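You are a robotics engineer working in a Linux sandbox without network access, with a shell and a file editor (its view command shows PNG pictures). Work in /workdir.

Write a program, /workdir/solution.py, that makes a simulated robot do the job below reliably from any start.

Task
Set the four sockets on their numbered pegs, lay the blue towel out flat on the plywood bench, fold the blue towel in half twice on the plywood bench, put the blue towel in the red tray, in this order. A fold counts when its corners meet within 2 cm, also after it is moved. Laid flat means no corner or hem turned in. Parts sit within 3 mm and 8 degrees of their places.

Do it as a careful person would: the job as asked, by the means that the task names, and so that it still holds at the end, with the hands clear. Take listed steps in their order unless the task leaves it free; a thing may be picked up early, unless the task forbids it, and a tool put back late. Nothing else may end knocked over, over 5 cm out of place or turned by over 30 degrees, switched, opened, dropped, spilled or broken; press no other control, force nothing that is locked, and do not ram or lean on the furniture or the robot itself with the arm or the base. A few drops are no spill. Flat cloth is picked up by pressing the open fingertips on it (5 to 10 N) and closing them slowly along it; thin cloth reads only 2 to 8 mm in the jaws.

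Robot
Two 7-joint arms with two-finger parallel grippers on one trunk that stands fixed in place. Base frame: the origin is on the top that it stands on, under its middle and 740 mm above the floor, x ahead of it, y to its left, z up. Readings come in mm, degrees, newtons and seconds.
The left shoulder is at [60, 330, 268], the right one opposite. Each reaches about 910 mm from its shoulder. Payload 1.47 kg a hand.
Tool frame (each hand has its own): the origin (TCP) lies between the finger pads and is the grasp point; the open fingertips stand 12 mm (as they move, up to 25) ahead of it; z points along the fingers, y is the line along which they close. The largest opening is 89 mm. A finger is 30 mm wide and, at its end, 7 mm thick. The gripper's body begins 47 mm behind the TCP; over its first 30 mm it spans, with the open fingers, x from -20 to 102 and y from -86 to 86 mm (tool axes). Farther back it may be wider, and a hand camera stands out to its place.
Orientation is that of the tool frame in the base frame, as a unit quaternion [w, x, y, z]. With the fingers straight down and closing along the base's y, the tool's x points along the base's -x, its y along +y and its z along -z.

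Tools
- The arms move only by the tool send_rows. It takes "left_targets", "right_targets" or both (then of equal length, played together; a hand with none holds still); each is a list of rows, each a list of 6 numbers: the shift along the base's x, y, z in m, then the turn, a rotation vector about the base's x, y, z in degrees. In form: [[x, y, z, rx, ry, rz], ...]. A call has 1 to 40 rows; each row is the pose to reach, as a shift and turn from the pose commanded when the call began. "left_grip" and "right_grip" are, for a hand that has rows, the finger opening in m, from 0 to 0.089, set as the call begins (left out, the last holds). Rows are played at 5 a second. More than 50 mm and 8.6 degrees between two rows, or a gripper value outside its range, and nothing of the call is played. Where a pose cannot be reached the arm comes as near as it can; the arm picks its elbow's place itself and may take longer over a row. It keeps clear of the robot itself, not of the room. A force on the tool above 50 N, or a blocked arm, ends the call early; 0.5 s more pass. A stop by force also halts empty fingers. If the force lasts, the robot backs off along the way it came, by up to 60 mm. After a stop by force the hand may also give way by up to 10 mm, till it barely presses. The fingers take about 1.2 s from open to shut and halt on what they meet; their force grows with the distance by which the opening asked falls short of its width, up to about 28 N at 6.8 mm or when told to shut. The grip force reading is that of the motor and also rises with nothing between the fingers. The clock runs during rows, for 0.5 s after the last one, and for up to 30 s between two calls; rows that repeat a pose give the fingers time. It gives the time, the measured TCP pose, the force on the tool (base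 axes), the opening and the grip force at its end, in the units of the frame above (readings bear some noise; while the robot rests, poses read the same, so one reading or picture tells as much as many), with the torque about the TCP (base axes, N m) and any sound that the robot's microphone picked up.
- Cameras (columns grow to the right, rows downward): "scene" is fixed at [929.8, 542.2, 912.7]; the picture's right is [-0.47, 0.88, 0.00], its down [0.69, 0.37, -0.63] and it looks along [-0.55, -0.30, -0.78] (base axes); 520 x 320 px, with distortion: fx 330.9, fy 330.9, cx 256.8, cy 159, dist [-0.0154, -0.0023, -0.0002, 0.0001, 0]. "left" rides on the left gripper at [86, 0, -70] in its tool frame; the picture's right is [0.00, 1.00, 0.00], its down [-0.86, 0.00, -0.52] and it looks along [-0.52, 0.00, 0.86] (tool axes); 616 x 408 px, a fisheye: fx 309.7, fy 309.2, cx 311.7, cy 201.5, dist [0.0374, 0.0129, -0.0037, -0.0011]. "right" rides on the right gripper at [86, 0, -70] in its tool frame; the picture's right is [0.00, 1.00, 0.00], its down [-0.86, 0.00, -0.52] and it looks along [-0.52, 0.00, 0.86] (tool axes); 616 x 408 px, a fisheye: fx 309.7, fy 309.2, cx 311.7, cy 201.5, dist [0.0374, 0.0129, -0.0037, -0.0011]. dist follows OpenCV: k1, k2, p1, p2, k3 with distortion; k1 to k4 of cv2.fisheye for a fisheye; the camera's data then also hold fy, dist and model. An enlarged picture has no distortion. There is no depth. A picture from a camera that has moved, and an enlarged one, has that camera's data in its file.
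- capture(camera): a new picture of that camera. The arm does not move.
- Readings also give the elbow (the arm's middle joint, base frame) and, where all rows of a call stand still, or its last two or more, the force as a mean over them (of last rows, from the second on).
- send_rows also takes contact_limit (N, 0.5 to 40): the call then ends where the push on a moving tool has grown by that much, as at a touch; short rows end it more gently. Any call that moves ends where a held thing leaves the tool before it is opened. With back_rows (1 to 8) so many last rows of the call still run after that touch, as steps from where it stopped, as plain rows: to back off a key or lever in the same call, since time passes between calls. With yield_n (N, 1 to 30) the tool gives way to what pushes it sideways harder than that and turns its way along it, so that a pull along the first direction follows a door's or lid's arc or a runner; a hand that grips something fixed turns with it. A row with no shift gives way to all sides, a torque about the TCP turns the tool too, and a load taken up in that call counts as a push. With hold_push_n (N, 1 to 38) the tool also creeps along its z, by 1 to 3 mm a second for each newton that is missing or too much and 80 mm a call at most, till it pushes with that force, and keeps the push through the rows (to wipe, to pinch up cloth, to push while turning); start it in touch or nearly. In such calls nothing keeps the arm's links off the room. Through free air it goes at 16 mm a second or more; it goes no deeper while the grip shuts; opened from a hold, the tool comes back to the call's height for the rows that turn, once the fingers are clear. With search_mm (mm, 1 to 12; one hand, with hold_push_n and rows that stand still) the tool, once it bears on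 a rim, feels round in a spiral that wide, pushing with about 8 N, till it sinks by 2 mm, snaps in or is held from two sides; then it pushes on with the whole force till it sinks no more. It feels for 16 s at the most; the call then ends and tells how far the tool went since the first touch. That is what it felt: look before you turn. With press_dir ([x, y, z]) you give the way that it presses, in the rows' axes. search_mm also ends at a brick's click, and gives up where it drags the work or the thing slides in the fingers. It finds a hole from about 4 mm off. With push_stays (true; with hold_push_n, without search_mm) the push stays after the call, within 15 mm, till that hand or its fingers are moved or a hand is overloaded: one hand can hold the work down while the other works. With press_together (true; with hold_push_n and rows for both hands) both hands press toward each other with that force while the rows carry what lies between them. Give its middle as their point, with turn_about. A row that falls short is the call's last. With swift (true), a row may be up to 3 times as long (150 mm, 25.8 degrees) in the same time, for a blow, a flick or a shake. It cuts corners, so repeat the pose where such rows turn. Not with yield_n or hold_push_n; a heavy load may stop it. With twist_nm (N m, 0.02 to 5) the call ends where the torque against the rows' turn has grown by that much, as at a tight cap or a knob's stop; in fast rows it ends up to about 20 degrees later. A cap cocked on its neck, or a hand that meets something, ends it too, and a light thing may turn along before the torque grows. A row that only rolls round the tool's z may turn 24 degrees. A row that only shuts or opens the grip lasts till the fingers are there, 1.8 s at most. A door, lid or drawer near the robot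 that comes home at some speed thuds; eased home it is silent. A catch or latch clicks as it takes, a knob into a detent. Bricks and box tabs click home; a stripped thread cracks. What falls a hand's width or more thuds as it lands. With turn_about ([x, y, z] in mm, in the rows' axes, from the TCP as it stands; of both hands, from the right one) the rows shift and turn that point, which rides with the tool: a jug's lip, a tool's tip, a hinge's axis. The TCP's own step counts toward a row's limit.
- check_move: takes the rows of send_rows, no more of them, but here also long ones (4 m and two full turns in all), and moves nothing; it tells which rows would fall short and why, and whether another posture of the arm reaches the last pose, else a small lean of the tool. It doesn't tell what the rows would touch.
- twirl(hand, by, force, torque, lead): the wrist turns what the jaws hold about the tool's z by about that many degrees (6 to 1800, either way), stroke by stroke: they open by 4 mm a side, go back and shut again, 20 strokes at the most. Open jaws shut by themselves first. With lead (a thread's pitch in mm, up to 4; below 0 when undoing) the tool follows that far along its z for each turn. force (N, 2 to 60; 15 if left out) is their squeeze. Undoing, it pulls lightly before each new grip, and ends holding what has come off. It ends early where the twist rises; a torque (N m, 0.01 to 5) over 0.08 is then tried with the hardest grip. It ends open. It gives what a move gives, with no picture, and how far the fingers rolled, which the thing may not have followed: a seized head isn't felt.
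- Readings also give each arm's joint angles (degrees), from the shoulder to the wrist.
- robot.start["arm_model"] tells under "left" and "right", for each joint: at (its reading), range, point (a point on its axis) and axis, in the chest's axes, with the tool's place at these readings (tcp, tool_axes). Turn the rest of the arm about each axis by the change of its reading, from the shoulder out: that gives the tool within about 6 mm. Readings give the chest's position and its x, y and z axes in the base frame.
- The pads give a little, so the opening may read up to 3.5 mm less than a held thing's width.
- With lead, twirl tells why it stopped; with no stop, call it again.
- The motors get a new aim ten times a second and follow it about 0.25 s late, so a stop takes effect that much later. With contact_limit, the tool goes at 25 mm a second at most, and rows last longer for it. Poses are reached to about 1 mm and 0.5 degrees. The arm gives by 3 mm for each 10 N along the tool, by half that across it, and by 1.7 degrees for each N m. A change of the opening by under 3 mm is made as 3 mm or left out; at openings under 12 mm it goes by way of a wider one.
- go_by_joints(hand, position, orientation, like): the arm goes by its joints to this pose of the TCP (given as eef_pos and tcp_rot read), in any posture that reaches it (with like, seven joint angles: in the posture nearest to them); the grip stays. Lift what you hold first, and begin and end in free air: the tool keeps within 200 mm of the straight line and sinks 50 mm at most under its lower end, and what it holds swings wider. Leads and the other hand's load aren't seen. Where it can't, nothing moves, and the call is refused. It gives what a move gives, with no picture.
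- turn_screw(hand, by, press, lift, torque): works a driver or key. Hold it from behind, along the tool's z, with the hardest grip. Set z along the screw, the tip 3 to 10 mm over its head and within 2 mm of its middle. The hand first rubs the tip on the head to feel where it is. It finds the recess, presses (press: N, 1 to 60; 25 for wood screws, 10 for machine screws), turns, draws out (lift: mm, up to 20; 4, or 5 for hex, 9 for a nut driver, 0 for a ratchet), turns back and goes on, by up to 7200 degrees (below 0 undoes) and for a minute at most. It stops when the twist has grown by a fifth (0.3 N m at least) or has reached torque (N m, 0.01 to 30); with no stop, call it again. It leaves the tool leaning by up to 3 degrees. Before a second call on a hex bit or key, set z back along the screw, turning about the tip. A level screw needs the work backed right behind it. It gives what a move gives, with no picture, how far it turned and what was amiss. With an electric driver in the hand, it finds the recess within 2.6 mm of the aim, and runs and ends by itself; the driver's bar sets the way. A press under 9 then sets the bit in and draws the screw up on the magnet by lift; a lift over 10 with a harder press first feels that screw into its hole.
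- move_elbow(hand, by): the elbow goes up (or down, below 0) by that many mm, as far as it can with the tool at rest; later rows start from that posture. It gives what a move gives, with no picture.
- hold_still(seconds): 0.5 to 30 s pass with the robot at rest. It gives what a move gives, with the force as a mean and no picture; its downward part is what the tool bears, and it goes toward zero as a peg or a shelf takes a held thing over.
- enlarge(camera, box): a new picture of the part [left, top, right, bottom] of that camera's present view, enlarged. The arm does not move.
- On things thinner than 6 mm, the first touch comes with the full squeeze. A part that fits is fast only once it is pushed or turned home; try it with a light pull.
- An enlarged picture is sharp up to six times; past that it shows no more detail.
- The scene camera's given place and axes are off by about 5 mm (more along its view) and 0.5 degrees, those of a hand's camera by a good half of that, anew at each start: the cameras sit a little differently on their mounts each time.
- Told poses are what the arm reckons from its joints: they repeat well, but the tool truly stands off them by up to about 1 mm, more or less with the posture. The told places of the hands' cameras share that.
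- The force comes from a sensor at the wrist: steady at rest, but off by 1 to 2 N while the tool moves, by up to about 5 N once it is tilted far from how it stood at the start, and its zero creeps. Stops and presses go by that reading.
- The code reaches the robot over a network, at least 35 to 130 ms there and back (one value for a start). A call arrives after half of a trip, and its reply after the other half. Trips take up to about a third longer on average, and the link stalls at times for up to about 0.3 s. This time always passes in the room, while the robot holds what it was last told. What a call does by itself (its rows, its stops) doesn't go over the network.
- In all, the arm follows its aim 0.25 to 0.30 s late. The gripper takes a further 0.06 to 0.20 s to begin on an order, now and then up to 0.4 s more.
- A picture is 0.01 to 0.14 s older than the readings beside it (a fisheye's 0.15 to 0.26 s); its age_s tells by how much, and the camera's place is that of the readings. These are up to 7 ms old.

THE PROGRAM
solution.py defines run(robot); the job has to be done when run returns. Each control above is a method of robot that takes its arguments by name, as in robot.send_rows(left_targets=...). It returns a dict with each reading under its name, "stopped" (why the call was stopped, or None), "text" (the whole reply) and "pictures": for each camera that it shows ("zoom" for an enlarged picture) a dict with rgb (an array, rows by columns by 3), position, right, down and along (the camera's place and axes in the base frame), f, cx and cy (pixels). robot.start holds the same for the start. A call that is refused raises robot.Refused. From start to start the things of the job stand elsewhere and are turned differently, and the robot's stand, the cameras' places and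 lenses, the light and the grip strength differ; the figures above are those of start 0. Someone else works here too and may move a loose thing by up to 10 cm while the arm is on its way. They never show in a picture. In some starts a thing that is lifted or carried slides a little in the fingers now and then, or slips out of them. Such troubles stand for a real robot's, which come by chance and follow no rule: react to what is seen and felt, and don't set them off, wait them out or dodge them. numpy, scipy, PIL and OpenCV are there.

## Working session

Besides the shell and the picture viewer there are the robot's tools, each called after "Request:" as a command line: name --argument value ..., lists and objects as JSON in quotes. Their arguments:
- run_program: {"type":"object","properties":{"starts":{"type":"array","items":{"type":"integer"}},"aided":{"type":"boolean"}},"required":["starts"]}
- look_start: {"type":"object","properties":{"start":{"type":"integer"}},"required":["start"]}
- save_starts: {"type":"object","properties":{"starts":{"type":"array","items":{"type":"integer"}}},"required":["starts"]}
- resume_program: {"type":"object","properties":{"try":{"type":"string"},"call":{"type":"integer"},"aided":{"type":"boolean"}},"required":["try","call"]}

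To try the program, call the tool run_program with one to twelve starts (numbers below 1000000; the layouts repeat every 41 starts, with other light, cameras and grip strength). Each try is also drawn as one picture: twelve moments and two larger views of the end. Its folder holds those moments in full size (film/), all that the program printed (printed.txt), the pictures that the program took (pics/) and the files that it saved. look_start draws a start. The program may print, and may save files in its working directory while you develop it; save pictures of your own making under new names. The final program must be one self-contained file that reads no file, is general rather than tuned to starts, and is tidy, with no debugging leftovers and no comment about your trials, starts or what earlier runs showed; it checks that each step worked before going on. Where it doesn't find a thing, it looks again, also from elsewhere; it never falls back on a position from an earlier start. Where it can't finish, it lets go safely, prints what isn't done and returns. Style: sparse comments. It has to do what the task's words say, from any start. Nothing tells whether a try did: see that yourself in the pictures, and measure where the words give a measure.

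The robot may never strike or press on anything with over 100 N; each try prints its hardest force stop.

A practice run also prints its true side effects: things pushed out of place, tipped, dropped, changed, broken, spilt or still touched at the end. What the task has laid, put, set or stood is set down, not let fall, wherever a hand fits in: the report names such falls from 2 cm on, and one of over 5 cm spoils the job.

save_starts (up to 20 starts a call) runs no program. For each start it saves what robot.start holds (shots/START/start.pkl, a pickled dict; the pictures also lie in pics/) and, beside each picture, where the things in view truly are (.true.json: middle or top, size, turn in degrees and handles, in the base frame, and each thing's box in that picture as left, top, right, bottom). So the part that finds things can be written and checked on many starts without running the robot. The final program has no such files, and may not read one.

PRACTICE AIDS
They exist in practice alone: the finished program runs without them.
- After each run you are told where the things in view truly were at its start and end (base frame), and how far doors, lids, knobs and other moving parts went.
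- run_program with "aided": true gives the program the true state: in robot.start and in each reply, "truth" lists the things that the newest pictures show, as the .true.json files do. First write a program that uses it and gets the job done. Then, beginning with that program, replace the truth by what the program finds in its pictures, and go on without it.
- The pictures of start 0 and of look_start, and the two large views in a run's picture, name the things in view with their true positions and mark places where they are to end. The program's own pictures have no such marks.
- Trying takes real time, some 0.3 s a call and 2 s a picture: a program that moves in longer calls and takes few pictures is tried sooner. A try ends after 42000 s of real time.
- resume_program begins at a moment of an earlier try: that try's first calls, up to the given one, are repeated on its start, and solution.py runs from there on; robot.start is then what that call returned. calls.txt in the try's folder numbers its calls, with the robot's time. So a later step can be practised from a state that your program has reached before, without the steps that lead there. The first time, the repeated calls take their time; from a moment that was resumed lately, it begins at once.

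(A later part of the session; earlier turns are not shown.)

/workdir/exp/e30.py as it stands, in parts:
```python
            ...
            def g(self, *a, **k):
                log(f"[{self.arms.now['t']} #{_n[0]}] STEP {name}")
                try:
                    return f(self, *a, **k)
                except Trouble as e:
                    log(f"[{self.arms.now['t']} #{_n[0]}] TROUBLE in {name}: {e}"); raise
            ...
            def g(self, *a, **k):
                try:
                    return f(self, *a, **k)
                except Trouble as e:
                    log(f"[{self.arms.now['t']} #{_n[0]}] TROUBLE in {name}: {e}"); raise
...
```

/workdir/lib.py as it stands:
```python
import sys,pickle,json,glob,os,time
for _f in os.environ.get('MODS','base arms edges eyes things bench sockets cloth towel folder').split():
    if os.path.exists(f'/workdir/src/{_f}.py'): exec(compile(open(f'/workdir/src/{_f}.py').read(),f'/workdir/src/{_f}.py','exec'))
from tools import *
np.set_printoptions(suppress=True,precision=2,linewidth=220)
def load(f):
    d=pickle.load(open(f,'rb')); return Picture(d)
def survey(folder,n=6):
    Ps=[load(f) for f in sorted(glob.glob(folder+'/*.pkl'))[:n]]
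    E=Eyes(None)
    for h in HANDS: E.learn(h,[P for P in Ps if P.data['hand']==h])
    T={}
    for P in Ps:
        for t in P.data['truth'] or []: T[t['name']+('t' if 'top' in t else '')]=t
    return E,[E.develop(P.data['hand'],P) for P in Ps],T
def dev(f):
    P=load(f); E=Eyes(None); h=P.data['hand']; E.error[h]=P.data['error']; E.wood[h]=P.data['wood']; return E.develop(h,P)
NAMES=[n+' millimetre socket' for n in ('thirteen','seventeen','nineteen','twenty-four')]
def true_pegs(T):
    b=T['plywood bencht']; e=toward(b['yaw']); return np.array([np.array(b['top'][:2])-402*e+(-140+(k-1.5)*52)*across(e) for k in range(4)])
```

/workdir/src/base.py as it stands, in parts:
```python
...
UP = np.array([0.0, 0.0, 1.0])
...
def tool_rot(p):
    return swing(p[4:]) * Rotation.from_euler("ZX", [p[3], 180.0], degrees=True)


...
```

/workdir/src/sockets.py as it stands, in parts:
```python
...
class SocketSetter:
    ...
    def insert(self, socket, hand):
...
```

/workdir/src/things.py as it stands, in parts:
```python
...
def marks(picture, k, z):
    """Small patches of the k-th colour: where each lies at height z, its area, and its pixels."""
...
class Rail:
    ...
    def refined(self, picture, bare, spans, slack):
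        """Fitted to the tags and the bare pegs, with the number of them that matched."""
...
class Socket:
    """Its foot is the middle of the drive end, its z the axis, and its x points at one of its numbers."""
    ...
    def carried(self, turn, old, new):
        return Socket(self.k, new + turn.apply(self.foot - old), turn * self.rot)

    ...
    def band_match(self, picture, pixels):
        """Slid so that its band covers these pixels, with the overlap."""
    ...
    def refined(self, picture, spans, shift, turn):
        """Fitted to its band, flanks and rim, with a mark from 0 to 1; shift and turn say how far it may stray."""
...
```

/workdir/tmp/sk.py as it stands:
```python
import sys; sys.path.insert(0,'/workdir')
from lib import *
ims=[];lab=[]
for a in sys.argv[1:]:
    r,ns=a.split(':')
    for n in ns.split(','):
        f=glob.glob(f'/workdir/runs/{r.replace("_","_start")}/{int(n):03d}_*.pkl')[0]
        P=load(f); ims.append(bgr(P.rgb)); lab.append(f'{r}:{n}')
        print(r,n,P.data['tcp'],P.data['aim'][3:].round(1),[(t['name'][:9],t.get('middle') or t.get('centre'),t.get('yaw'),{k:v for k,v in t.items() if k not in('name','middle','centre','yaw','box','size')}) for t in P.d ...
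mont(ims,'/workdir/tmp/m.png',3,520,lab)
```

View /workdir/tmp/m.png

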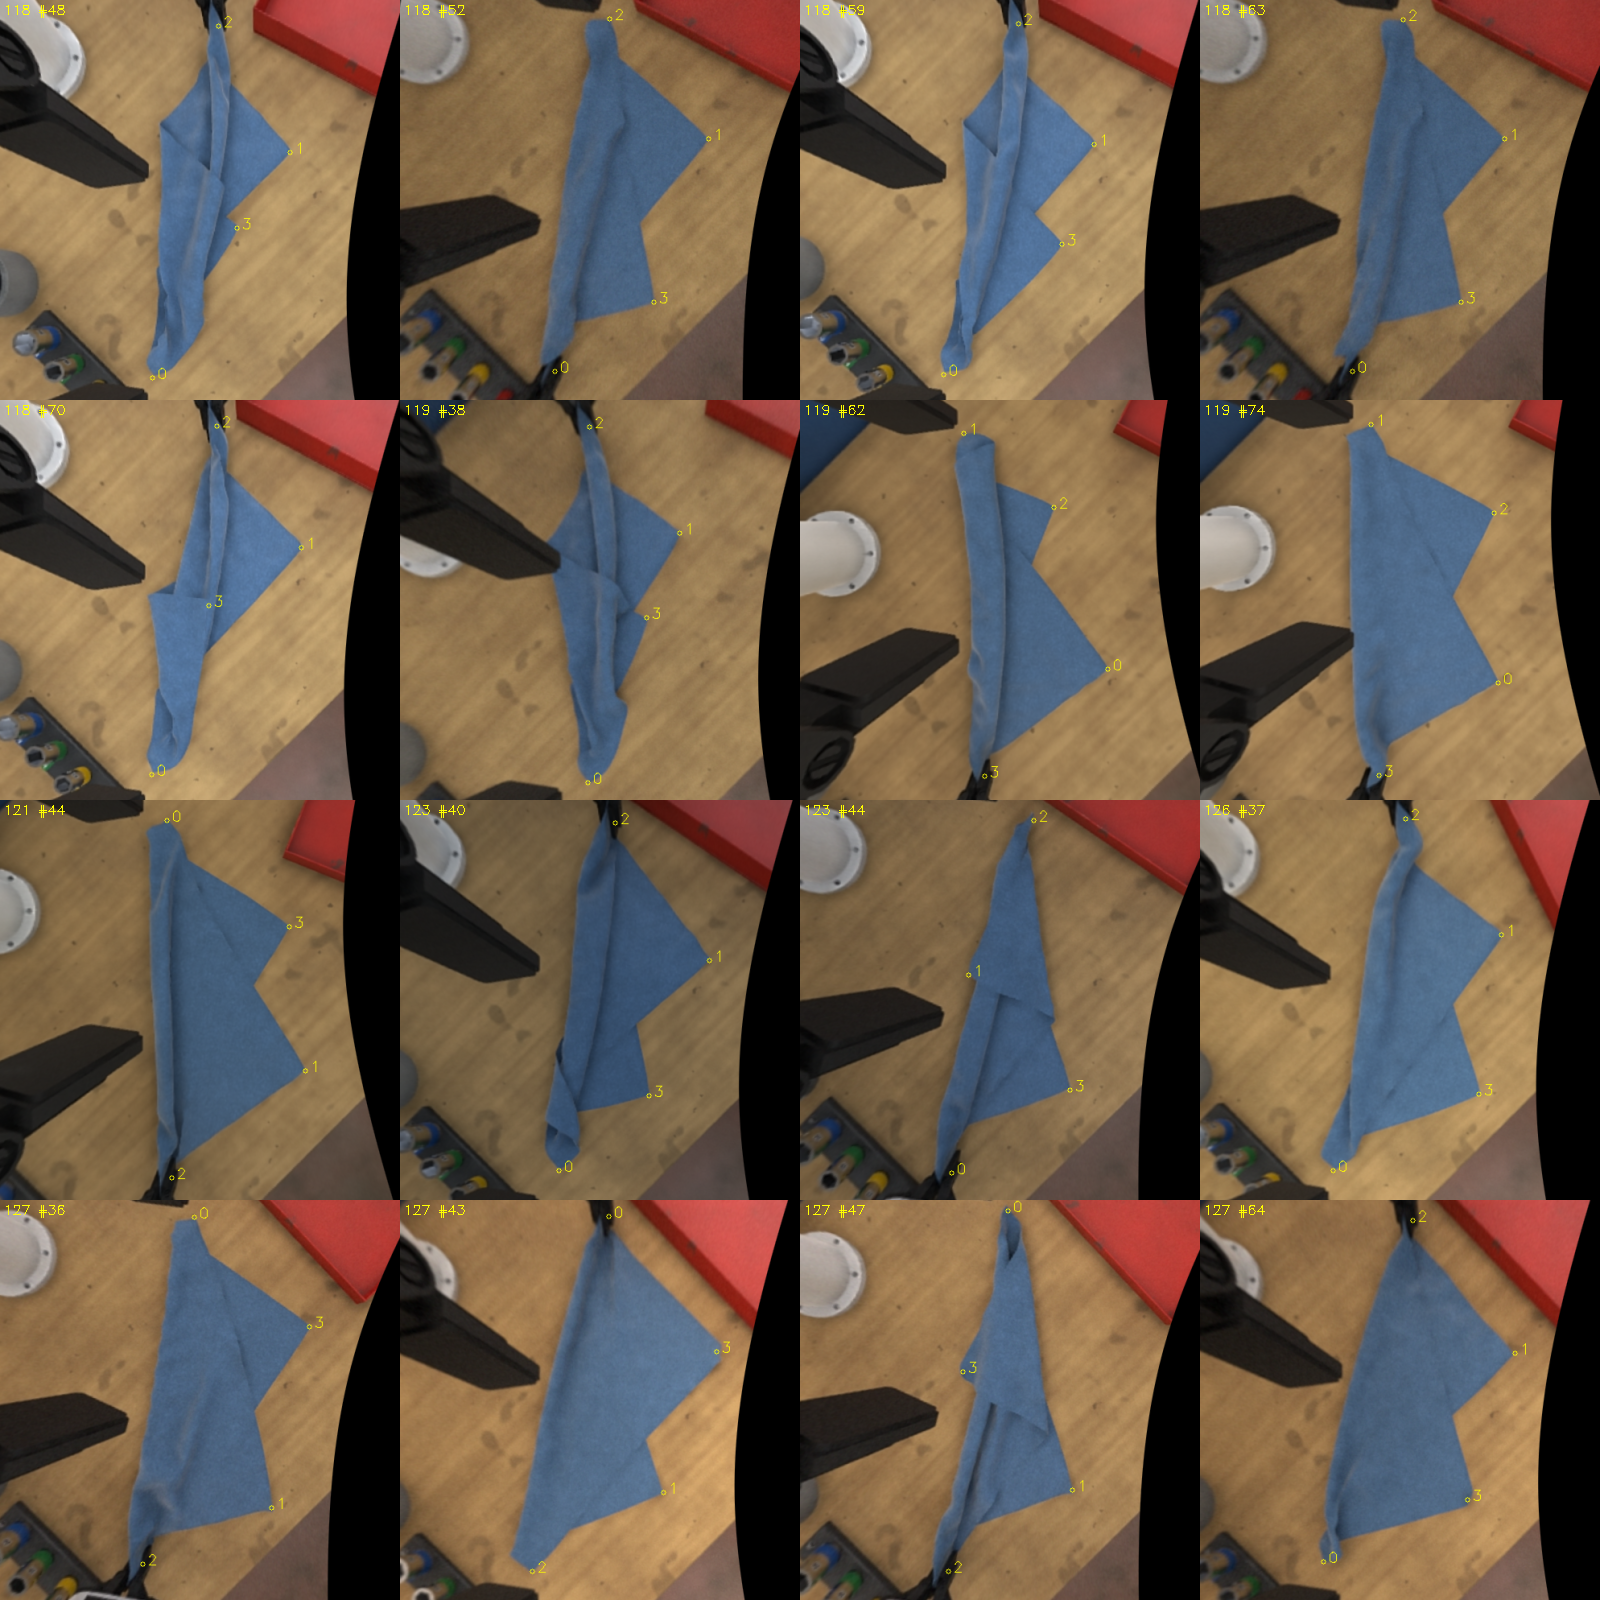

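```bash
cd /workdir && awk '/choose \(S0/{f=1} f{print}' runs/132_start129/log.txt | head -40 | cut -c1-330; ls runs/132_start129/*.pkl | sed -n 14,24p; python3 tmp/sk.py 132_129:16,17,18,19,20,21 | cut -c1-420
```

```text
[102.0 #17 cpu0.4] choose (S0([ 364.8 -335.5    0.1] tilt 0.4 yaw 5.5), generator) -> (right, [ 365.  -335.6   36.1   -9.5    0.    -0. ], 22.86, 14, [ 367.1 -402.3   48.   -15.2    0.    -0. ])
    {'right': 36.861999999999995}  r t 104.5 [ 366.2 -335.4   65.9] [-10.   0.   0.] F [0.3 0.4 0. ] w 35.7 0.1 q [-17 -13  17 162   8  31   3] ez 565.1
     {'contact_limit': 8} r t 106.4 [ 366.4 -335.6   35.8] [-10.   0.  -0.] F [ 0.2  0.1 -0.1] w 35.7 0.0 q [-18  -6  18 162   5  24   5] ez 564.9
    {'right': 0}  r t 107.8 [ 366.3 -335.7   35.7] [-10.   0.  -0.] F [ 0.2 -0.1  0. ] w 22.9 27.4 q [-18  -6  18 162   5  24   5] ez 564.9
[111.1 #18 cpu0.1] held (S0([ 366.9 -402.2   52. ] tilt 0.4 yaw -0.2), right, P) -> S0([ 366.4 -402.    51.4] tilt 1.0 yaw -0.2)
[111.1 #18 cpu0.0] refined  -> (Rail([ 289.2 -401.7] 179.8 -0.3), 3)
   HALT stopped in row 1 (right hand): the force on the tool changed by as much as was asked; the commanded pose now lies on the row's line, as far along as t  {'contact_limit': 12} r t 113.8 [ 368.8 -402.2   67.3] [-15.   1.  -1.] F [ 0.2  0.3 -0.2] w 22.9 27.9 q [-23 -12  11 160   3  30   0] ez 565.2
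   HALT stopped in row 3 (right hand): it sank and bears again, or is held from two sides; the commanded pose is now the measured one  {'hold_push_n': 14, 'search_mm': 4, 'press_dir': [0, 0, -1]} r t 121.0 [ 367.2 -403.    67.3] [-14.   2.   0.] F [0.5 0.6 0.5] w 22.9 27.7 q [-22 -12   9 161   5  29  -3] ez 564.9
   HALT stopped in row 1 (right hand): the force on the tool changed by as much as was asked; the commanded pose now lies on the row's line, as far along as t  {'contact_limit': 3} r t 130.6 [ 365.3 -335.6   54.6] [-10.  -0.  -0.] F [-0.1 -0.1  0. ] w 22.9 28.3 q [-16 -11  16 162   6  29   4] ez 565.0
    {'right': 30.9}  r t 131.8 [ 365.4 -335.6   54.5] [-10.  -0.  -0.] F [ 0.2 -0.2  0.2] w 30.9 0.0 q [-16 -11  16 162   6  29   4] ez 565.0
    {'right': 37.0}  r t 134.1 [ 365.4 -335.9  115.1] [-1.  0.  0.] F [ 0.2  0.  -0.3] w 36.8 0.1 q [-13 -22  12 159   7  43  -6] ez 557.9
[134.1 #19 cpu0.2] look_from ([ 365.2 -335.6], 115, [ 367.2 -401.9], 37.00) -> right
[135.2 #20 cpu0.5] find (0, [ 365.2 -335.6]) -> S0([ 362.7 -335.9   -0.1] tilt 0.4 yaw 3.8)
[135.2 #20 cpu0.7] locate (0) -> S0([ 362.7 -335.9   -0.1] tilt 0.4 yaw 3.8)
[135.2 #20 cpu0.4] choose (S0([ 362.7 -335.9   -0.1] tilt 0.4 yaw 3.8), generator) -> (right, [ 362.9 -336.    35.9   18.8    0.     0. ], 22.86, 14, [ 367.2 -401.9   48.    14.8    0.     0. ])
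    {'right': 36.861999999999995}  r t 138.3 [ 362.8 -335.7   65.8] [19.  0.  0.] F [0.2 0.2 0. ] w 36.8 0.1 q [-10 -14   9 162   4  31 -23] ez 564.9
     {'contact_limit': 8} r t 140.2 [ 363.2 -335.7   35.7] [19.  0.  0.] F [0.1 0.1 0.2] w 36.8 0.1 q [-10  -7  10 163   3  24 -22] ez 565.0
    {'right': 0}  r t 141.6 [ 362.7 -335.7   36.2] [19.  0.  0.] F [0. 0. 0.] w 22.9 28.6 q [-10  -7  10 163   3  24 -22] ez 565.0
    {'right': 30.862}  r t 149.8 [ 367.4 -402.1   88.1] [15.  0.  0.] F [0.  0.1 0. ] w 30.9 0.0 q [-16 -15   2 159   1  36 -29] ez 564.0
    {'right': 37.0}  r t 153.6 [ 366.6 -402.4  115.3] [-13.   0.   0.] F [0.  0.1 0.1] w 36.8 0.2 q [-20 -20   7 157   3  42  -3] ez 561.0
[153.6 #22 cpu0.1] look_from ([ 367.2 -401.9], 115, [ 367.2 -401.9], 37.00) -> right
[154.7 #23 cpu1.3] find (0, [ 367.2 -401.9]) -> None
    {'right': 37.0}  r t 160.2 [ 366.7 -402.4  114.9] [47.  0.  0.] F [ 0.   0.1 -0.4] w 36.8 0.0 q [-10 -20  -4 157  -2  42 -59] ez 561.0
[160.2 #23 cpu0.2] look_from ([ 367.2 -401.9], 115, [ 367.2 -401.9], 37.00) -> right
[161.3 #24 cpu1.3] find (0, [ 367.2 -401.9]) -> None
    {'right': 37.0}  r t 168.2 [ 367.1 -402.3  115.2] [-73.   0.   0.] F [0.  0.1 0.1] w 36.8 0.1 q [-30 -21  18 157   9  43  53] ez 560.0
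[168.2 #24 cpu0.2] look_from ([ 367.2 -401.9], 115, [ 367.2 -401.9], 37.00) -> right
[169.3 #25 cpu0.9] find (0, [ 367.2 -401.9]) -> None
    {'right': 89.0}  r t 174.0 [ 366.9 -402.   280.4] [-133.   16.   18.] F [ 0.  -0.3 -0.2] w 88.8 0.2 q [-39 -40   8 146  30  72  91] ez 525.3
[174.0 #25 cpu0.1] look_from ([ 367.2 -401.9], 280) -> right
    {'left': 89.0, 'right': 89.0}  l t 179.3 [480.3 219.6 360.2] [ 0. 12. -3.] F [ 0.2 -0.3  0.2] w 88.8 0.0 q [-10 -20  21 117   8  70   8] ez 561.2
    {'left': 89.0, 'right': 89.0}  r t 179.3 [ 480.1 -219.7  360.4] [ 0. 12.  3.] F [ 0.   0.1 -0.2] w 88.8 0.0 q [ -7 -19  18 117   7  69   9] ez 561.0
    {'left': 89.0, 'right': 89.0}  l t 183.5 [329.2 259.7 400.1] [90. 12. -3.] F [ 0.1 -0.1 -0.2] w 88.8 0.0 q [-29 -53  21 129  22  91  79] ez 482.0
    {'left': 89.0, 'right': 89.0}  r t 183.5 [ 330.  -259.6  399.7] [-90.  12.   3.] F [ 0.2  0.  -0.8] w 88.8 0.0 q [-25 -52  20 129  20  90  81] ez 487.0
    {'left': 89.0, 'right': 89.0}  l t 189.7 [419.8 200.7 259.2] [-70.  11.  -4.] F [ 0.1 -0.1 -0.1] w 88.8 0.1 q [ 14 -28   5 141   4  54 -53] ez 552.1
    {'left': 89.0, 'right': 89.0}  r t 189.7 [ 419.3 -199.9  259.8] [70. 11.  4.] F [-0.1 -0.1  0. ] w 88.8 0.0 q [ 17 -28   2 141   2  54 -52] ez 551.9
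    {'left': 89.0, 'right': 89.0}  l t 193.4 [299.8 150.9 229.4] [ 0. 10. -7.] F [0.  0.1 0.1] w 88.8 0.1 q [  8 -50  25 156  25  61  16] ez 491.2
    {'left': 89.0, 'right': 89.0}  r t 193.4 [ 300.  -150.3  230.4] [ 0. 10.  7.] F [ 0.   0.  -0.1] w 88.8 0.0 q [ 10 -50  23 157  22  60  18] ez 494.0
    {'left': 89.0, 'right': 89.0}  l t 196.9 [520.5 331.1 299.4] [50. 12.  0.] F [-0.2 -0.4 -0.2] w 88.8 0.2 q [-24 -14  22 122   7  59  45] ez 564.0
    {'left': 89.0, 'right': 89.0}  r t 196.9 [ 520.6 -331.2  300.4] [-50.  12.   0.] F [ 0.  -0.1 -0.1] w 88.8 0.1 q [-20 -14  18 122   6  59  45] ez 564.2
runs/132_start129/014_right_zoom.pkl
runs/132_start129/015_right_zoom.pkl
runs/132_start129/016_right_zoom.pkl
runs/132_start129/017_right_zoom.pkl
runs/132_start129/018_right_zoom.pkl
runs/132_start129/019_right_zoom.pkl
runs/132_start129/020_right_zoom.pkl
runs/132_start129/021_right_zoom.pkl
runs/132_start129/022_right_zoom.pkl
runs/132_start129/023_right_zoom.pkl
runs/132_start129/024_right_zoom.pkl
132_129 16 [ 263.8 -401.6  114.7] [-15.2 -23.1   6.1] [('thirteen ', [365.0, -336.0, 19.0], 96.0, {'tilt': 0, 'foot_top_z': [0.0, 38.0]}), ('seventeen', [316.0, -402.0, 31.0], 180.0, {'tilt': 0, 'foot_top_z': [12.0, 50.0]}), ('nineteen ', [264.0, -402.0, 31.0], -1.0, {'tilt': 0, 'foot_top_z': [12.0, 50.0]}), ('twenty-fo', [212.0, -402.0, 31.0], -90.0, {'tilt': 0, 'foot_top_z': [12.0, 50.0]})]
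132_129 17 [ 366.5 -327.2  115.1] [0.5 0.  0. ] [('thirteen ', [365.0, -336.0, 19.0], 96.0, {'tilt': 0, 'foot_top_z': [0.0, 38.0]}), ('seventeen', [316.0, -402.0, 31.0], 180.0, {'tilt': 0, 'foot_top_z': [12.0, 50.0]}), ('nineteen ', [264.0, -402.0, 31.0], -1.0, {'tilt': 0, 'foot_top_z': [12.0, 50.0]}), ('twenty-fo', [212.0, -402.0, 31.0], -90.0, {'tilt': 0, 'foot_top_z': [12.0, 50.0]})]
132_129 18 [ 368.5 -402.4   87.6] [-15.2   0.    0. ] [('thirteen ', [367.0, -402.0, 71.0], 89.0, {'tilt': 0, 'foot_top_z': [52.0, 90.0]}), ('seventeen', [316.0, -402.0, 31.0], 180.0, {'tilt': 0, 'foot_top_z': [12.0, 50.0]}), ('nineteen ', [264.0, -402.0, 31.0], -1.0, {'tilt': 0, 'foot_top_z': [12.0, 50.0]}), ('twenty-fo', [212.0, -402.0, 31.0], -90.0, {'tilt': 0, 'foot_top_z': [12.0, 50.0]})]
132_129 19 [ 366.7 -402.5   87.5] [-15.2   0.    0. ] [('thirteen ', [366.0, -402.0, 52.0], 90.0, {'tilt': 1, 'foot_top_z': [32.0, 71.0]}), ('seventeen', [316.0, -402.0, 31.0], 180.0, {'tilt': 0, 'foot_top_z': [12.0, 50.0]}), ('nineteen ', [264.0, -402.0, 31.0], -1.0, {'tilt': 0, 'foot_top_z': [12.0, 50.0]}), ('twenty-fo', [212.0, -402.0, 31.0], -90.0, {'tilt': 0, 'foot_top_z': [12.0, 50.0]})]
132_129 20 [ 365.1 -335.9  115.1] [-1.1  0.   0. ] [('thirteen ', [364.0, -336.0, 19.0], 94.0, {'tilt': 0, 'foot_top_z': [0.0, 38.0]}), ('seventeen', [316.0, -402.0, 31.0], 180.0, {'tilt': 0, 'foot_top_z': [12.0, 50.0]}), ('nineteen ', [264.0, -402.0, 31.0], -1.0, {'tilt': 0, 'foot_top_z': [12.0, 50.0]}), ('twenty-fo', [212.0, -402.0, 31.0], -90.0, {'tilt': 0, 'foot_top_z': [12.0, 50.0]})]
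132_129 21 [ 367.4 -401.7   88.2] [14.8  0.   0. ] [('thirteen ', [407.0, -646.0, 12.0], -74.0, {'tilt': 90, 'foot_top_z': [-4.0, 27.0]}), ('seventeen', [316.0, -402.0, 31.0], -180.0, {'tilt': 0, 'foot_top_z': [12.0, 50.0]}), ('nineteen ', [264.0, -402.0, 31.0], -1.0, {'tilt': 0, 'foot_top_z': [12.0, 50.0]}), ('twenty-fo', [212.0, -402.0, 31.0], -90.0, {'tilt': 0, 'foot_top_z': [12.0, 50.0]})]
```

View /workdir/tmp/m.png

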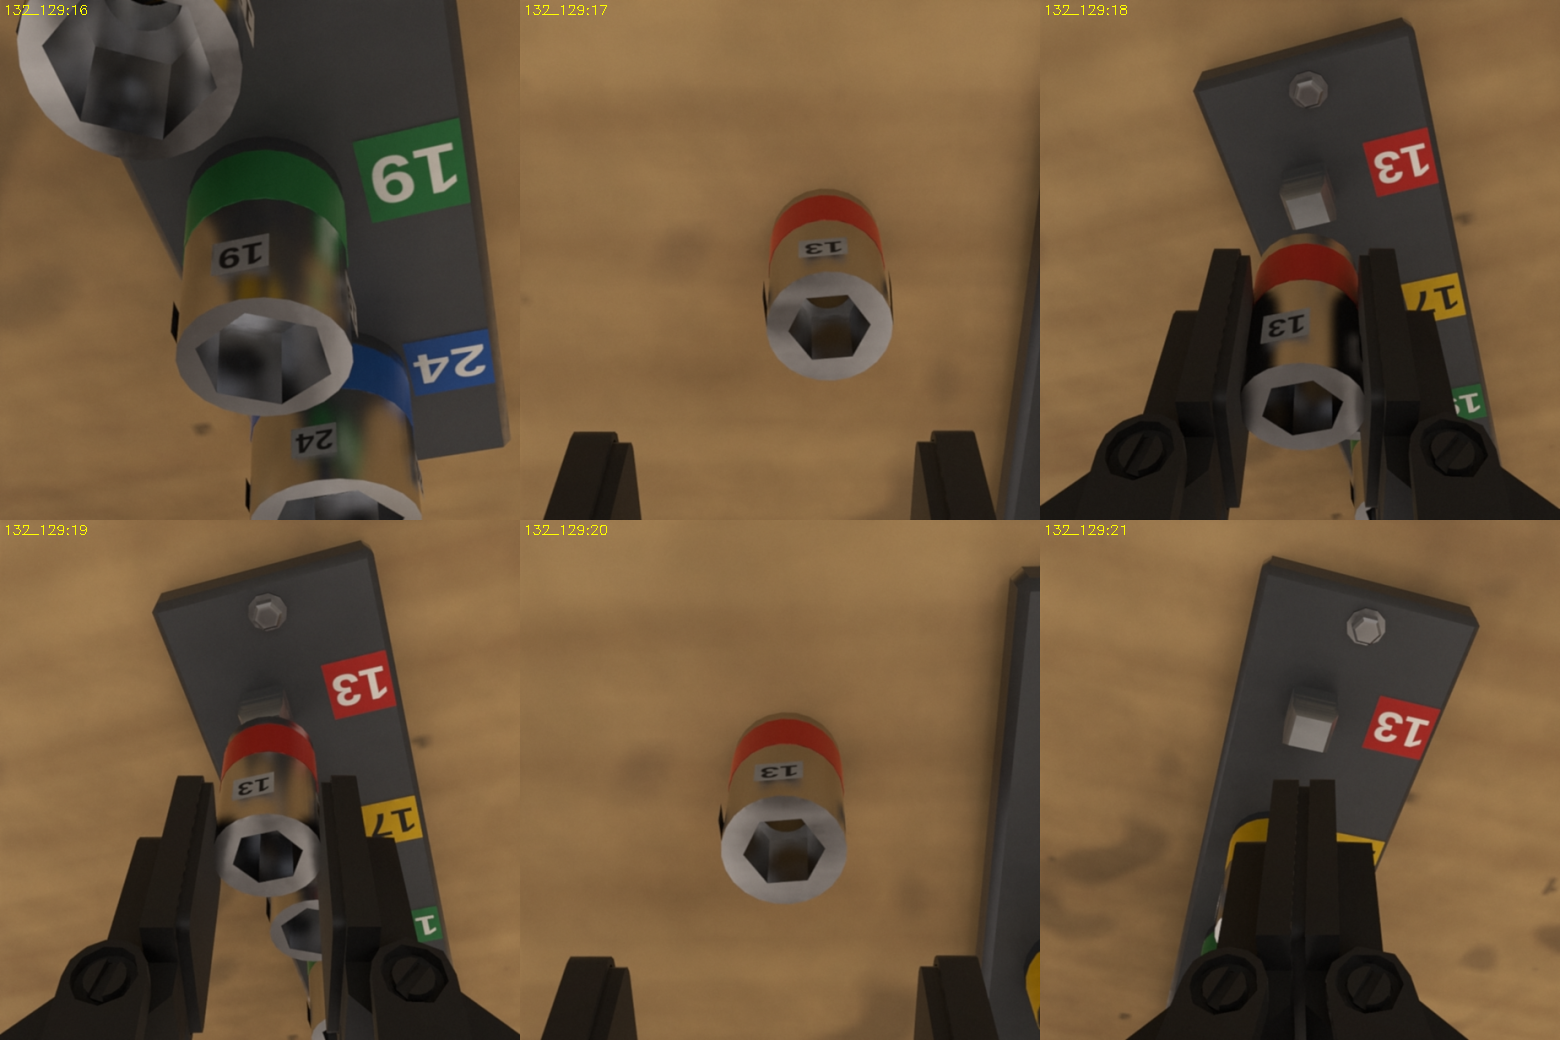

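```bash
cd /workdir && sed -n 1,200p src/things.py
```

```text
SIZES = (13, 17, 19, 24)
RADII = (11.5, 12.5, 14.0, 17.5)
LENGTH, HEX_PLAY = 38.0, 0.15
BAND = (3.2, 15.8)
NUMBER_AT, NUMBER_SIZE = 28.6, (9.1, 7.1)
RAIL_TOP, PEG_TOP, PEG_SIDE, PEG_PITCH = 12.0, 25.5, 9.7, 52.0
TAG_SIDE, TAG_OFFSET = 18.0, 27.0
# Sums of red, green and blue that are nil on plywood and high on the red, yellow, green and blue marks.
DYES = np.array([[1, -1, 0], [0.5, 0.5, -1], [-1, 1, 0], [-1, 0, 1]], np.float32)


def dyed(picture, k):
    a, b = picture.tint[..., 0], picture.tint[..., 1]
    hue = ((a > 0.38) & (b > -0.4), (b < -0.42) & (abs(a) < 0.3),
           (a < -0.33) & (b < 0.16), (b + 0.5 * a > 0.45) & (a < -0.25))[k]
    return hue & (picture.light.max(2) > 22)


def woody(picture):
    return (np.linalg.norm(picture.tint, axis=2) < 0.16) & (picture.light[..., 1] > 25)


def clothy(picture):
    a, b = picture.tint[..., 0], picture.tint[..., 1]
    return (b - a > 0.72) & (a < -0.2) & (b + 0.5 * a < 0.5) & (picture.light[..., 2] > 40)


def marks(picture, k, z):
    """Small patches of the k-th colour: where each lies at height z, its area, and its pixels."""
    count, labels = cv2.connectedComponents(cv2.dilate(dyed(picture, k).astype(np.uint8), np.ones((3, 3))))
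    labels *= dyed(picture, k)
    found = []
    for label, box in enumerate(ndimage.find_objects(labels), 1):
        pixels = np.argwhere(labels[box] == label)[:, ::-1] + [box[1].start, box[0].start]
        place = picture.on_plane(pixels.mean(0), z)
        scale = dist(place, picture.pos) / picture.f[0]
        if len(pixels) >= 4 and scale * picture.f[0] < 900 and 8 < scale * (np.ptp(pixels, axis=0).max() + 1) < 55:
            found.append((place[:2], len(pixels) * scale ** 2, pixels))
    return found


def align(picture, edges, start, slack, spans):
    """Moves a model until its edges lie on the picture's.

    edges(state) gives groups of (image, signed, points, along, inward); slack is how far each number may stray.
    Gives the state and, for each group, the share of its points that found their edge."""
    state = np.array(start, float)
    for span in spans:
        groups = edges(state, state)
        hits = [edge_hits(picture, *group[:1], *group[2:], span, group[1]) for group in groups]
        found, normal, step = (np.concatenate(part) for part in zip(*hits))
        scale = dist(groups[0][2][0], picture.pos) / picture.f[0]
        weight = np.clip(step * 0.5 - 0.4, 0, 1) * scale
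        anchor = state.copy()

        def misfit(s):
            points = np.concatenate([group[2] for group in edges(s, anchor)])
            return np.r_[((picture.project(points) - found) * normal).sum(1) * weight, 0.2 * (s - start) / slack]

        def loss(z):
            rho = np.array([np.log1p(z), 1 / (1 + z), -1 / (1 + z) ** 2])
            rho[:, -len(state):] = [z[-len(state):], np.ones(len(state)), np.zeros(len(state))]
            return rho

        fit = optimize.least_squares(misfit, state, loss=loss, f_scale=max(span / 5, 0.15), max_nfev=12)
        state = fit.x
    good = (np.abs(fit.fun[:len(step)]) < 0.4 * weight / scale) & (step > 1.5)
    return state, [float(part.mean()) for part in np.split(good, np.cumsum([len(g[2]) for g in groups])[:-1])]


class Rail:
    def __init__(self, middle, yaw, lift=0.0):
        self.middle, self.yaw, self.lift = np.array(middle, float), yaw, lift

    def peg(self, k):
        return self.middle + (k - 1.5) * PEG_PITCH * toward(self.yaw)

    def tag(self, k):
        return self.peg(k) + TAG_OFFSET * across(toward(self.yaw))

    def gap(self, xy):
        """Distance from the rail's plate."""
        along = toward(self.yaw)
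        offset = np.asarray(xy)[..., :2] - self.middle - 9 * across(along)
        return np.hypot(np.maximum(abs(offset @ along) - 120, 0), np.maximum(abs(offset @ across(along)) - 31, 0))

    @staticmethod
    def spot(pictures):
        """The row of coloured tags on a dark plate; nearer pictures count for more."""
        seen = [(k, m[0], dist(p.pos, at(m[0], 0))) for p in pictures for k in range(4) for m in marks(p, k, RAIL_TOP)]
        best, votes = None, 0
        for (i, a, _), (j, b, _) in itertools.product(seen, seen):
            if j - i < 2 or abs(dist(a, b) - (j - i) * PEG_PITCH) > 10:
                continue
            along = unit(b - a)
            rail = Rail((a + b) / 2 + (3 - i - j) * PEG_PITCH / 2 * along - TAG_OFFSET * across(along), heading(along))
            near = [(k, far ** -4 / (9 + dist(xy, rail.tag(k)) ** 2)) for k, xy, far in seen if dist(xy, rail.tag(k)) < 10]
            plate = np.array([[at(rail.peg(k + 0.5), RAIL_TOP) for k in range(3)]])
            dark = any(np.median(p.sample(plate, p.tint)[..., 1]) > 0.2 for p in pictures)
            if dark and len({k for k, _ in near}) > 2 and sum(w for _, w in near) > votes:
                best, votes = rail, sum(w for _, w in near)
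        return best

    def refined(self, picture, bare, spans, slack):
        """Fitted to the tags and the bare pegs, with the number of them that matched."""
        images = [picture.light @ DYES[k] for k in range(4)] + [picture.rgb.min(2).astype(np.float32)]
        parts = [(k, self.tag, TAG_SIDE, RAIL_TOP, k) for k in range(4)]
        parts += [(k, self.peg, PEG_SIDE, PEG_TOP, 4) for k in bare]
        turn = Rotation.from_euler("z", self.yaw, degrees=True)
        shapes = []
        for k, place, side, z, image in parts:
            if picture.shows(at(place(k), z), 10):
                points, along, inward = (turn.apply(v) for v in outline(square((0, 0), side, z), 5))
                shapes.append((images[image], points + at(place(k) - self.middle, 0), along, inward))
        if not shapes:
            return self, 0

        def edges(state, _):
            spin = Rotation.from_euler("z", state[2], degrees=True).as_matrix().T
            return [(image, True, points @ spin + at(state[:2], state[3]), along, inward)
                    for image, points, along, inward in shapes]

        state, shares = align(picture, edges, np.r_[self.middle, 0, self.lift], np.array(slack), spans)
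        return Rail(state[:2], self.yaw + state[2], state[3]), sum(share > 0.6 for share in shares)


class Socket:
    """Its foot is the middle of the drive end, its z the axis, and its x points at one of its numbers."""

    def __init__(self, k, foot, rot=None):
        self.k, self.radius = k, RADII[k] * 0.994
        self.foot = np.array(foot, float)
        self.rot = Rotation.identity() if rot is None else rot
        self.axis = self.rot.apply(UP)
        self.middle = self.foot + LENGTH / 2 * self.axis
        self.tilt = math.degrees(math.acos(np.clip(self.axis[2], -1, 1)))

    def yaw(self):
        return heading(self.rot.apply([1, 0, 0]))

    def carried(self, turn, old, new):
        return Socket(self.k, new + turn.apply(self.foot - old), turn * self.rot)

    def facing(self, picture):
        """The side that the camera sees, the way round from there, and how far round it sees."""
        view = picture.pos - self.middle
        front = view - (view @ self.axis) * self.axis
        return unit(front), np.cross(self.axis, unit(front)), math.acos(min(self.radius / np.linalg.norm(front), 0.9))

    def wall(self, picture, shares, heights):
        front, side, extent = self.facing(picture)
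        angles = np.asarray(shares, float)[:, None, None] * extent
        rings = self.radius * (np.cos(angles) * front + np.sin(angles) * side)
        return self.foot + rings + np.asarray(heights, float)[:, None] * self.axis

    def band_match(self, picture, pixels):
        """Slid so that its band covers these pixels, with the overlap."""
        socket = self
        for _ in range(3):
            wall = socket.wall(picture, np.linspace(-1, 1, 15), BAND)
            rim = picture.project(np.r_[wall[:, 0], wall[::-1, 1]]).astype(np.float32)
            moments = cv2.moments(rim)
            if moments["m00"] < 1:
                return socket, 0.0
            middle = np.array([moments["m10"], moments["m01"]]) / moments["m00"]
            seen, drawn = picture.on_plane([pixels.mean(0), middle], wall[4:11, :, 2].mean())
            socket = Socket(self.k, socket.foot + seen - drawn, self.rot)
        canvas = cv2.fillPoly(np.zeros((picture.h, picture.w), np.uint8), [rim.round().astype(np.int32)], 1)
        both = canvas[pixels[:, 1], pixels[:, 0]].sum()
        return socket, float(both / (canvas.sum() + len(pixels) - both))

    def refined(self, picture, spans, shift, turn):
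        """Fitted to its band, flanks and rim, with a mark from 0 to 1; shift and turn say how far it may stray."""
        dye = picture.light @ DYES[self.k]
        grey = 60 * np.log(picture.rgb.astype(np.float32).mean(2) + 20)
        front, side, extent = self.facing(picture)

        def ring(angles, z, sense):
            out = np.cos(angles)[:, None] * front + np.sin(angles)[:, None] * side
            return self.radius * out + z * self.axis, np.cross(self.axis, out), sense * np.tile(self.axis, (len(out), 1))

        def flanks(heights):
            out = np.repeat([math.cos(extent) * front + s * math.sin(extent) * side for s in (1, -1)], len(heights), 0)
            return self.radius * out + np.tile(heights, 2)[:, None] * self.axis, np.tile(self.axis, (len(out), 1)), -out

        arc = np.linspace(-0.8, 0.8, 15) * extent
        # At a low angle the far rim is mistaken for the hexagon.
        beyond = (picture.pos - self.foot) @ self.axis - LENGTH
        rim = np.linspace(-1, 1, 36) * (3.05 if beyond > 90 else 1.8) if beyond > 10 else arc
        groups = [(dye, True, *ring(arc, BAND[0], 1)), (dye, True, *ring(arc, BAND[1], -1)),
                  (dye, True, *flanks(np.linspace(BAND[0] + 1.5, BAND[1] - 1.5, 5))),
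                  (grey, False, *flanks(np.linspace(18, 36, 5))), (grey, False, *ring(rim, LENGTH, -1))]

        def posed(state):
            pivot = self.foot + 10 * self.axis
            return self.carried(Rotation.from_rotvec(state[3:], degrees=True), pivot, pivot + state[:3])

        def edges(state, _):
            socket = posed(state)
            spin = (socket.rot * self.rot.inv()).as_matrix().T
```

```bash
cd /workdir && sed -n 200,272p src/things.py; cat > tmp/h1.py <<'E'
import sys; sys.path.insert(0,'/workdir')
from lib import *
P=dev('runs/132_start129/019_right_zoom.pkl')
tcp=P.data['tcp']; aim=P.data['aim']; jaws=tool_rot(aim).apply([0,1,0])
socket=Socket(0,[366.4,-402,51.4],Rotation.from_euler('z',0,degrees=True))
def clamped(s):
    turn = Rotation.align_vectors([s.axis - (s.axis @ jaws) * jaws], [s.axis])[0]
    return s.carried(turn, s.foot, s.foot - ((s.foot - tcp) @ jaws) * jaws)
best, mark = clamped(socket).refined(P, (1.5, 0.8, 0.5), (0.8, 0.8, 0.5), (0.7, 0.7, 0.01)); print(mark)
M=marks(P,0,socket.foot[2]+10); print([(m[0],m[1],len(m[2]),m[2].mean(0)) for m in M])
for m in M:
  for drop in (0,6,12,18,24):
    guess=Socket(0,socket.foot-drop*UP,socket.rot); g,ov=guess.band_match(P,m[2]); g,s=clamped(g).refined(P,(3, 1.5, 0.8, 0.5), (4, 4, 4), (5, 5, 0.01)); print(drop,ov,g.foot,g.tilt,s)
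E
python3 tmp/h1.py
```

```text
            spin = (socket.rot * self.rot.inv()).as_matrix().T
            return [(*g[:2], socket.foot + g[2] @ spin, *g[3:]) for g in groups]

        state, shares = align(picture, edges, np.zeros(6), np.r_[shift, turn], spans)
        return posed(state), float(np.dot(shares, [2, 2, 1, 1, 2]) / 8)

    def fitted(self, picture, spans, shift, turn):
        socket, mark = self.refined(picture, spans, shift, turn)
        socket, number = socket.spun(picture)
        return socket, float(0.8 * mark + 0.2 * np.clip(number / 0.4, 0, 1))

    @staticmethod
    def find(picture, k, near):
        """Standing, lying or upside down, on the bench or on the rail."""
        patches = [m for m in marks(picture, k, 12) if m[1] > 25 and dist(m[0], near) < 70]
        best, mark = None, 0.6
        for place, _, pixels in sorted(patches, key=lambda m: -m[1])[:2]:
            standing = [Socket(k, at(place, z)).band_match(picture, pixels) for z in (0, RAIL_TOP)]
            lying = [Socket(k, at(place, z + RADII[k]), Rotation.from_euler("ZY", [a, 90], degrees=True))
                     for a in range(0, 360, 10) for z in (0, RAIL_TOP)] if standing[0][1] < 0.85 else []
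            upturned = [Socket(k, at(place, z + LENGTH), Rotation.from_euler("X", math.pi)) for z in (0, RAIL_TOP)]
            guesses = standing + [socket.band_match(picture, pixels) for socket in lying + upturned]
            for guess, overlap in sorted(guesses, key=lambda g: -g[1])[:8]:
                if overlap > 0.4 and mark < 0.9:
                    slack = ((5, 5, 0.5), (0.5, 0.5, 0.01)) if abs(guess.axis[2]) > 0.7 else ((5, 5, 0.3), (0.6, 0.6, 10))
                    socket, score = guess.fitted(picture, (3, 1.5, 0.8), *slack)
                    if score > mark:
                        best, mark = socket, score
        return best

    @staticmethod
    def jammed(picture, k, peg):
        """Stuck aslant on this peg."""
        leans = (Rotation.from_euler("ZY", [a, 15], degrees=True) for a in range(0, 360, 30))
        fits = [Socket(k, at(peg, PEG_TOP) - lean.apply(6 * UP), lean).fitted(picture, (3, 1.5, 0.8), (2, 2, 2), (6, 6, 0.01))
                for lean in leans]
        socket, mark = max(fits, key=lambda fit: fit[1])
        return socket if mark > 0.6 else None

    def spun(self, picture):
        """Turned about its axis to match the number on its side and the hexagon, with the number's contrast."""
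        grey = cv2.GaussianBlur(np.log(picture.rgb.astype(np.float32) + 20), (0, 0), 0.8)
        front, side, _ = self.facing(picture)
        angles = np.radians(np.arange(-55, 55.1, 0.5))[:, None, None]

        def radial(turn=0.0):
            return np.cos(angles + turn) * front + np.sin(angles + turn) * side

        def on_number(spots):
            spots = np.asarray(spots, float)[..., None]
            return picture.sample(self.foot + (self.radius + 0.3) * radial() + spots[:, 0] * radial(math.pi / 2)
                                  + (NUMBER_AT + spots[:, 1]) * self.axis, grey)

        frame, _, inward = outline(square((0, 0), 1, 0), 8, 0.1)
        frame, inward = frame[:, :2] * NUMBER_SIZE, inward[:, :2]
        margin = on_number(frame + 0.4 * inward)
        digits = on_number(list(itertools.product(np.linspace(-3.4, 3.4, 25), np.linspace(-2.2, 2.2, 9))))
        border = np.minimum(np.abs(margin - on_number(frame - 0.4 * inward)).max(2), 0.25).mean(1)
        number = digits[..., 1].std(1) - 2 * margin[..., 1].std(1) + 2 * border

        hexagon = 0
        if (picture.pos - self.foot) @ self.axis > LENGTH + 10:
            flats = []
            for turn in np.radians(np.arange(0, 360, 30)):
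                line = self.foot + LENGTH * self.axis + radial(turn + math.pi / 2) * (
                    SIZES[self.k] * np.r_[-0.26:-0.14:4j, 0.14:0.26:4j])[:, None]
                inner, outer = (picture.sample(line + radial(turn) * (SIZES[self.k] / 2 + HEX_PLAY + d), grey)
                                for d in (-0.25, 0.25))
                flats.append(np.minimum(np.abs(outer - inner).max(2), 0.3).mean(1))
            hexagon = np.maximum(np.mean(flats[::2], 0), np.mean(flats[1::2], 0))
        best = int(np.argmax(ndimage.gaussian_filter1d(number + hexagon, 2)))
        x = radial()[best, 0]
        return Socket(self.k, self.foot, Rotation.from_matrix(np.c_[x, np.cross(self.axis, x), self.axis])), number[best]
0.1611111111111111
[(array([ 395.16, -429.17]), np.float64(99.0018244500006), 3864, array([426.18, 194.21])), (array([ 386.48, -409.27]), np.float64(101.35629667003869), 3569, array([320.54, 265.78]))]
0 0.2950174825174825 [ 396.03 -405.27   54.36] 5.219838440884113 0.1736111111111111
6 0.29211579919926084 [ 375.38 -402.18   27.14] 5.087770894597007 0.2388888888888889
12 0.28261568123393316 [ 375.91 -401.5    28.96] 6.4793787905275435 0.23472222222222222
18 0.271768251841929 [ 377.55 -401.16   24.54] 7.5620703012901185 0.16666666666666669
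24 0.25914315569487983 [ 378.65 -400.88   24.26] 8.910669809713616 0.19444444444444445
0 0.6538897280966768 [ 375.61 -405.16   50.48] 1.2909664304309068 0.4527777777777778
6 0.7361666316010941 [ 369.15 -404.46   39.45] 4.2504929145766885 0.5138888888888888
12 0.8263120734290421 [ 368.04 -404.04   37.25] 5.111734197434813 0.5430555555555555
18 0.9084107327141383 [ 364.69 -402.22   32.09] 1.3171736712645228 0.8027777777777778
24 0.9069077172153265 [ 364.65 -402.21   32.03] 1.2983246976298055 0.7902777777777779
```

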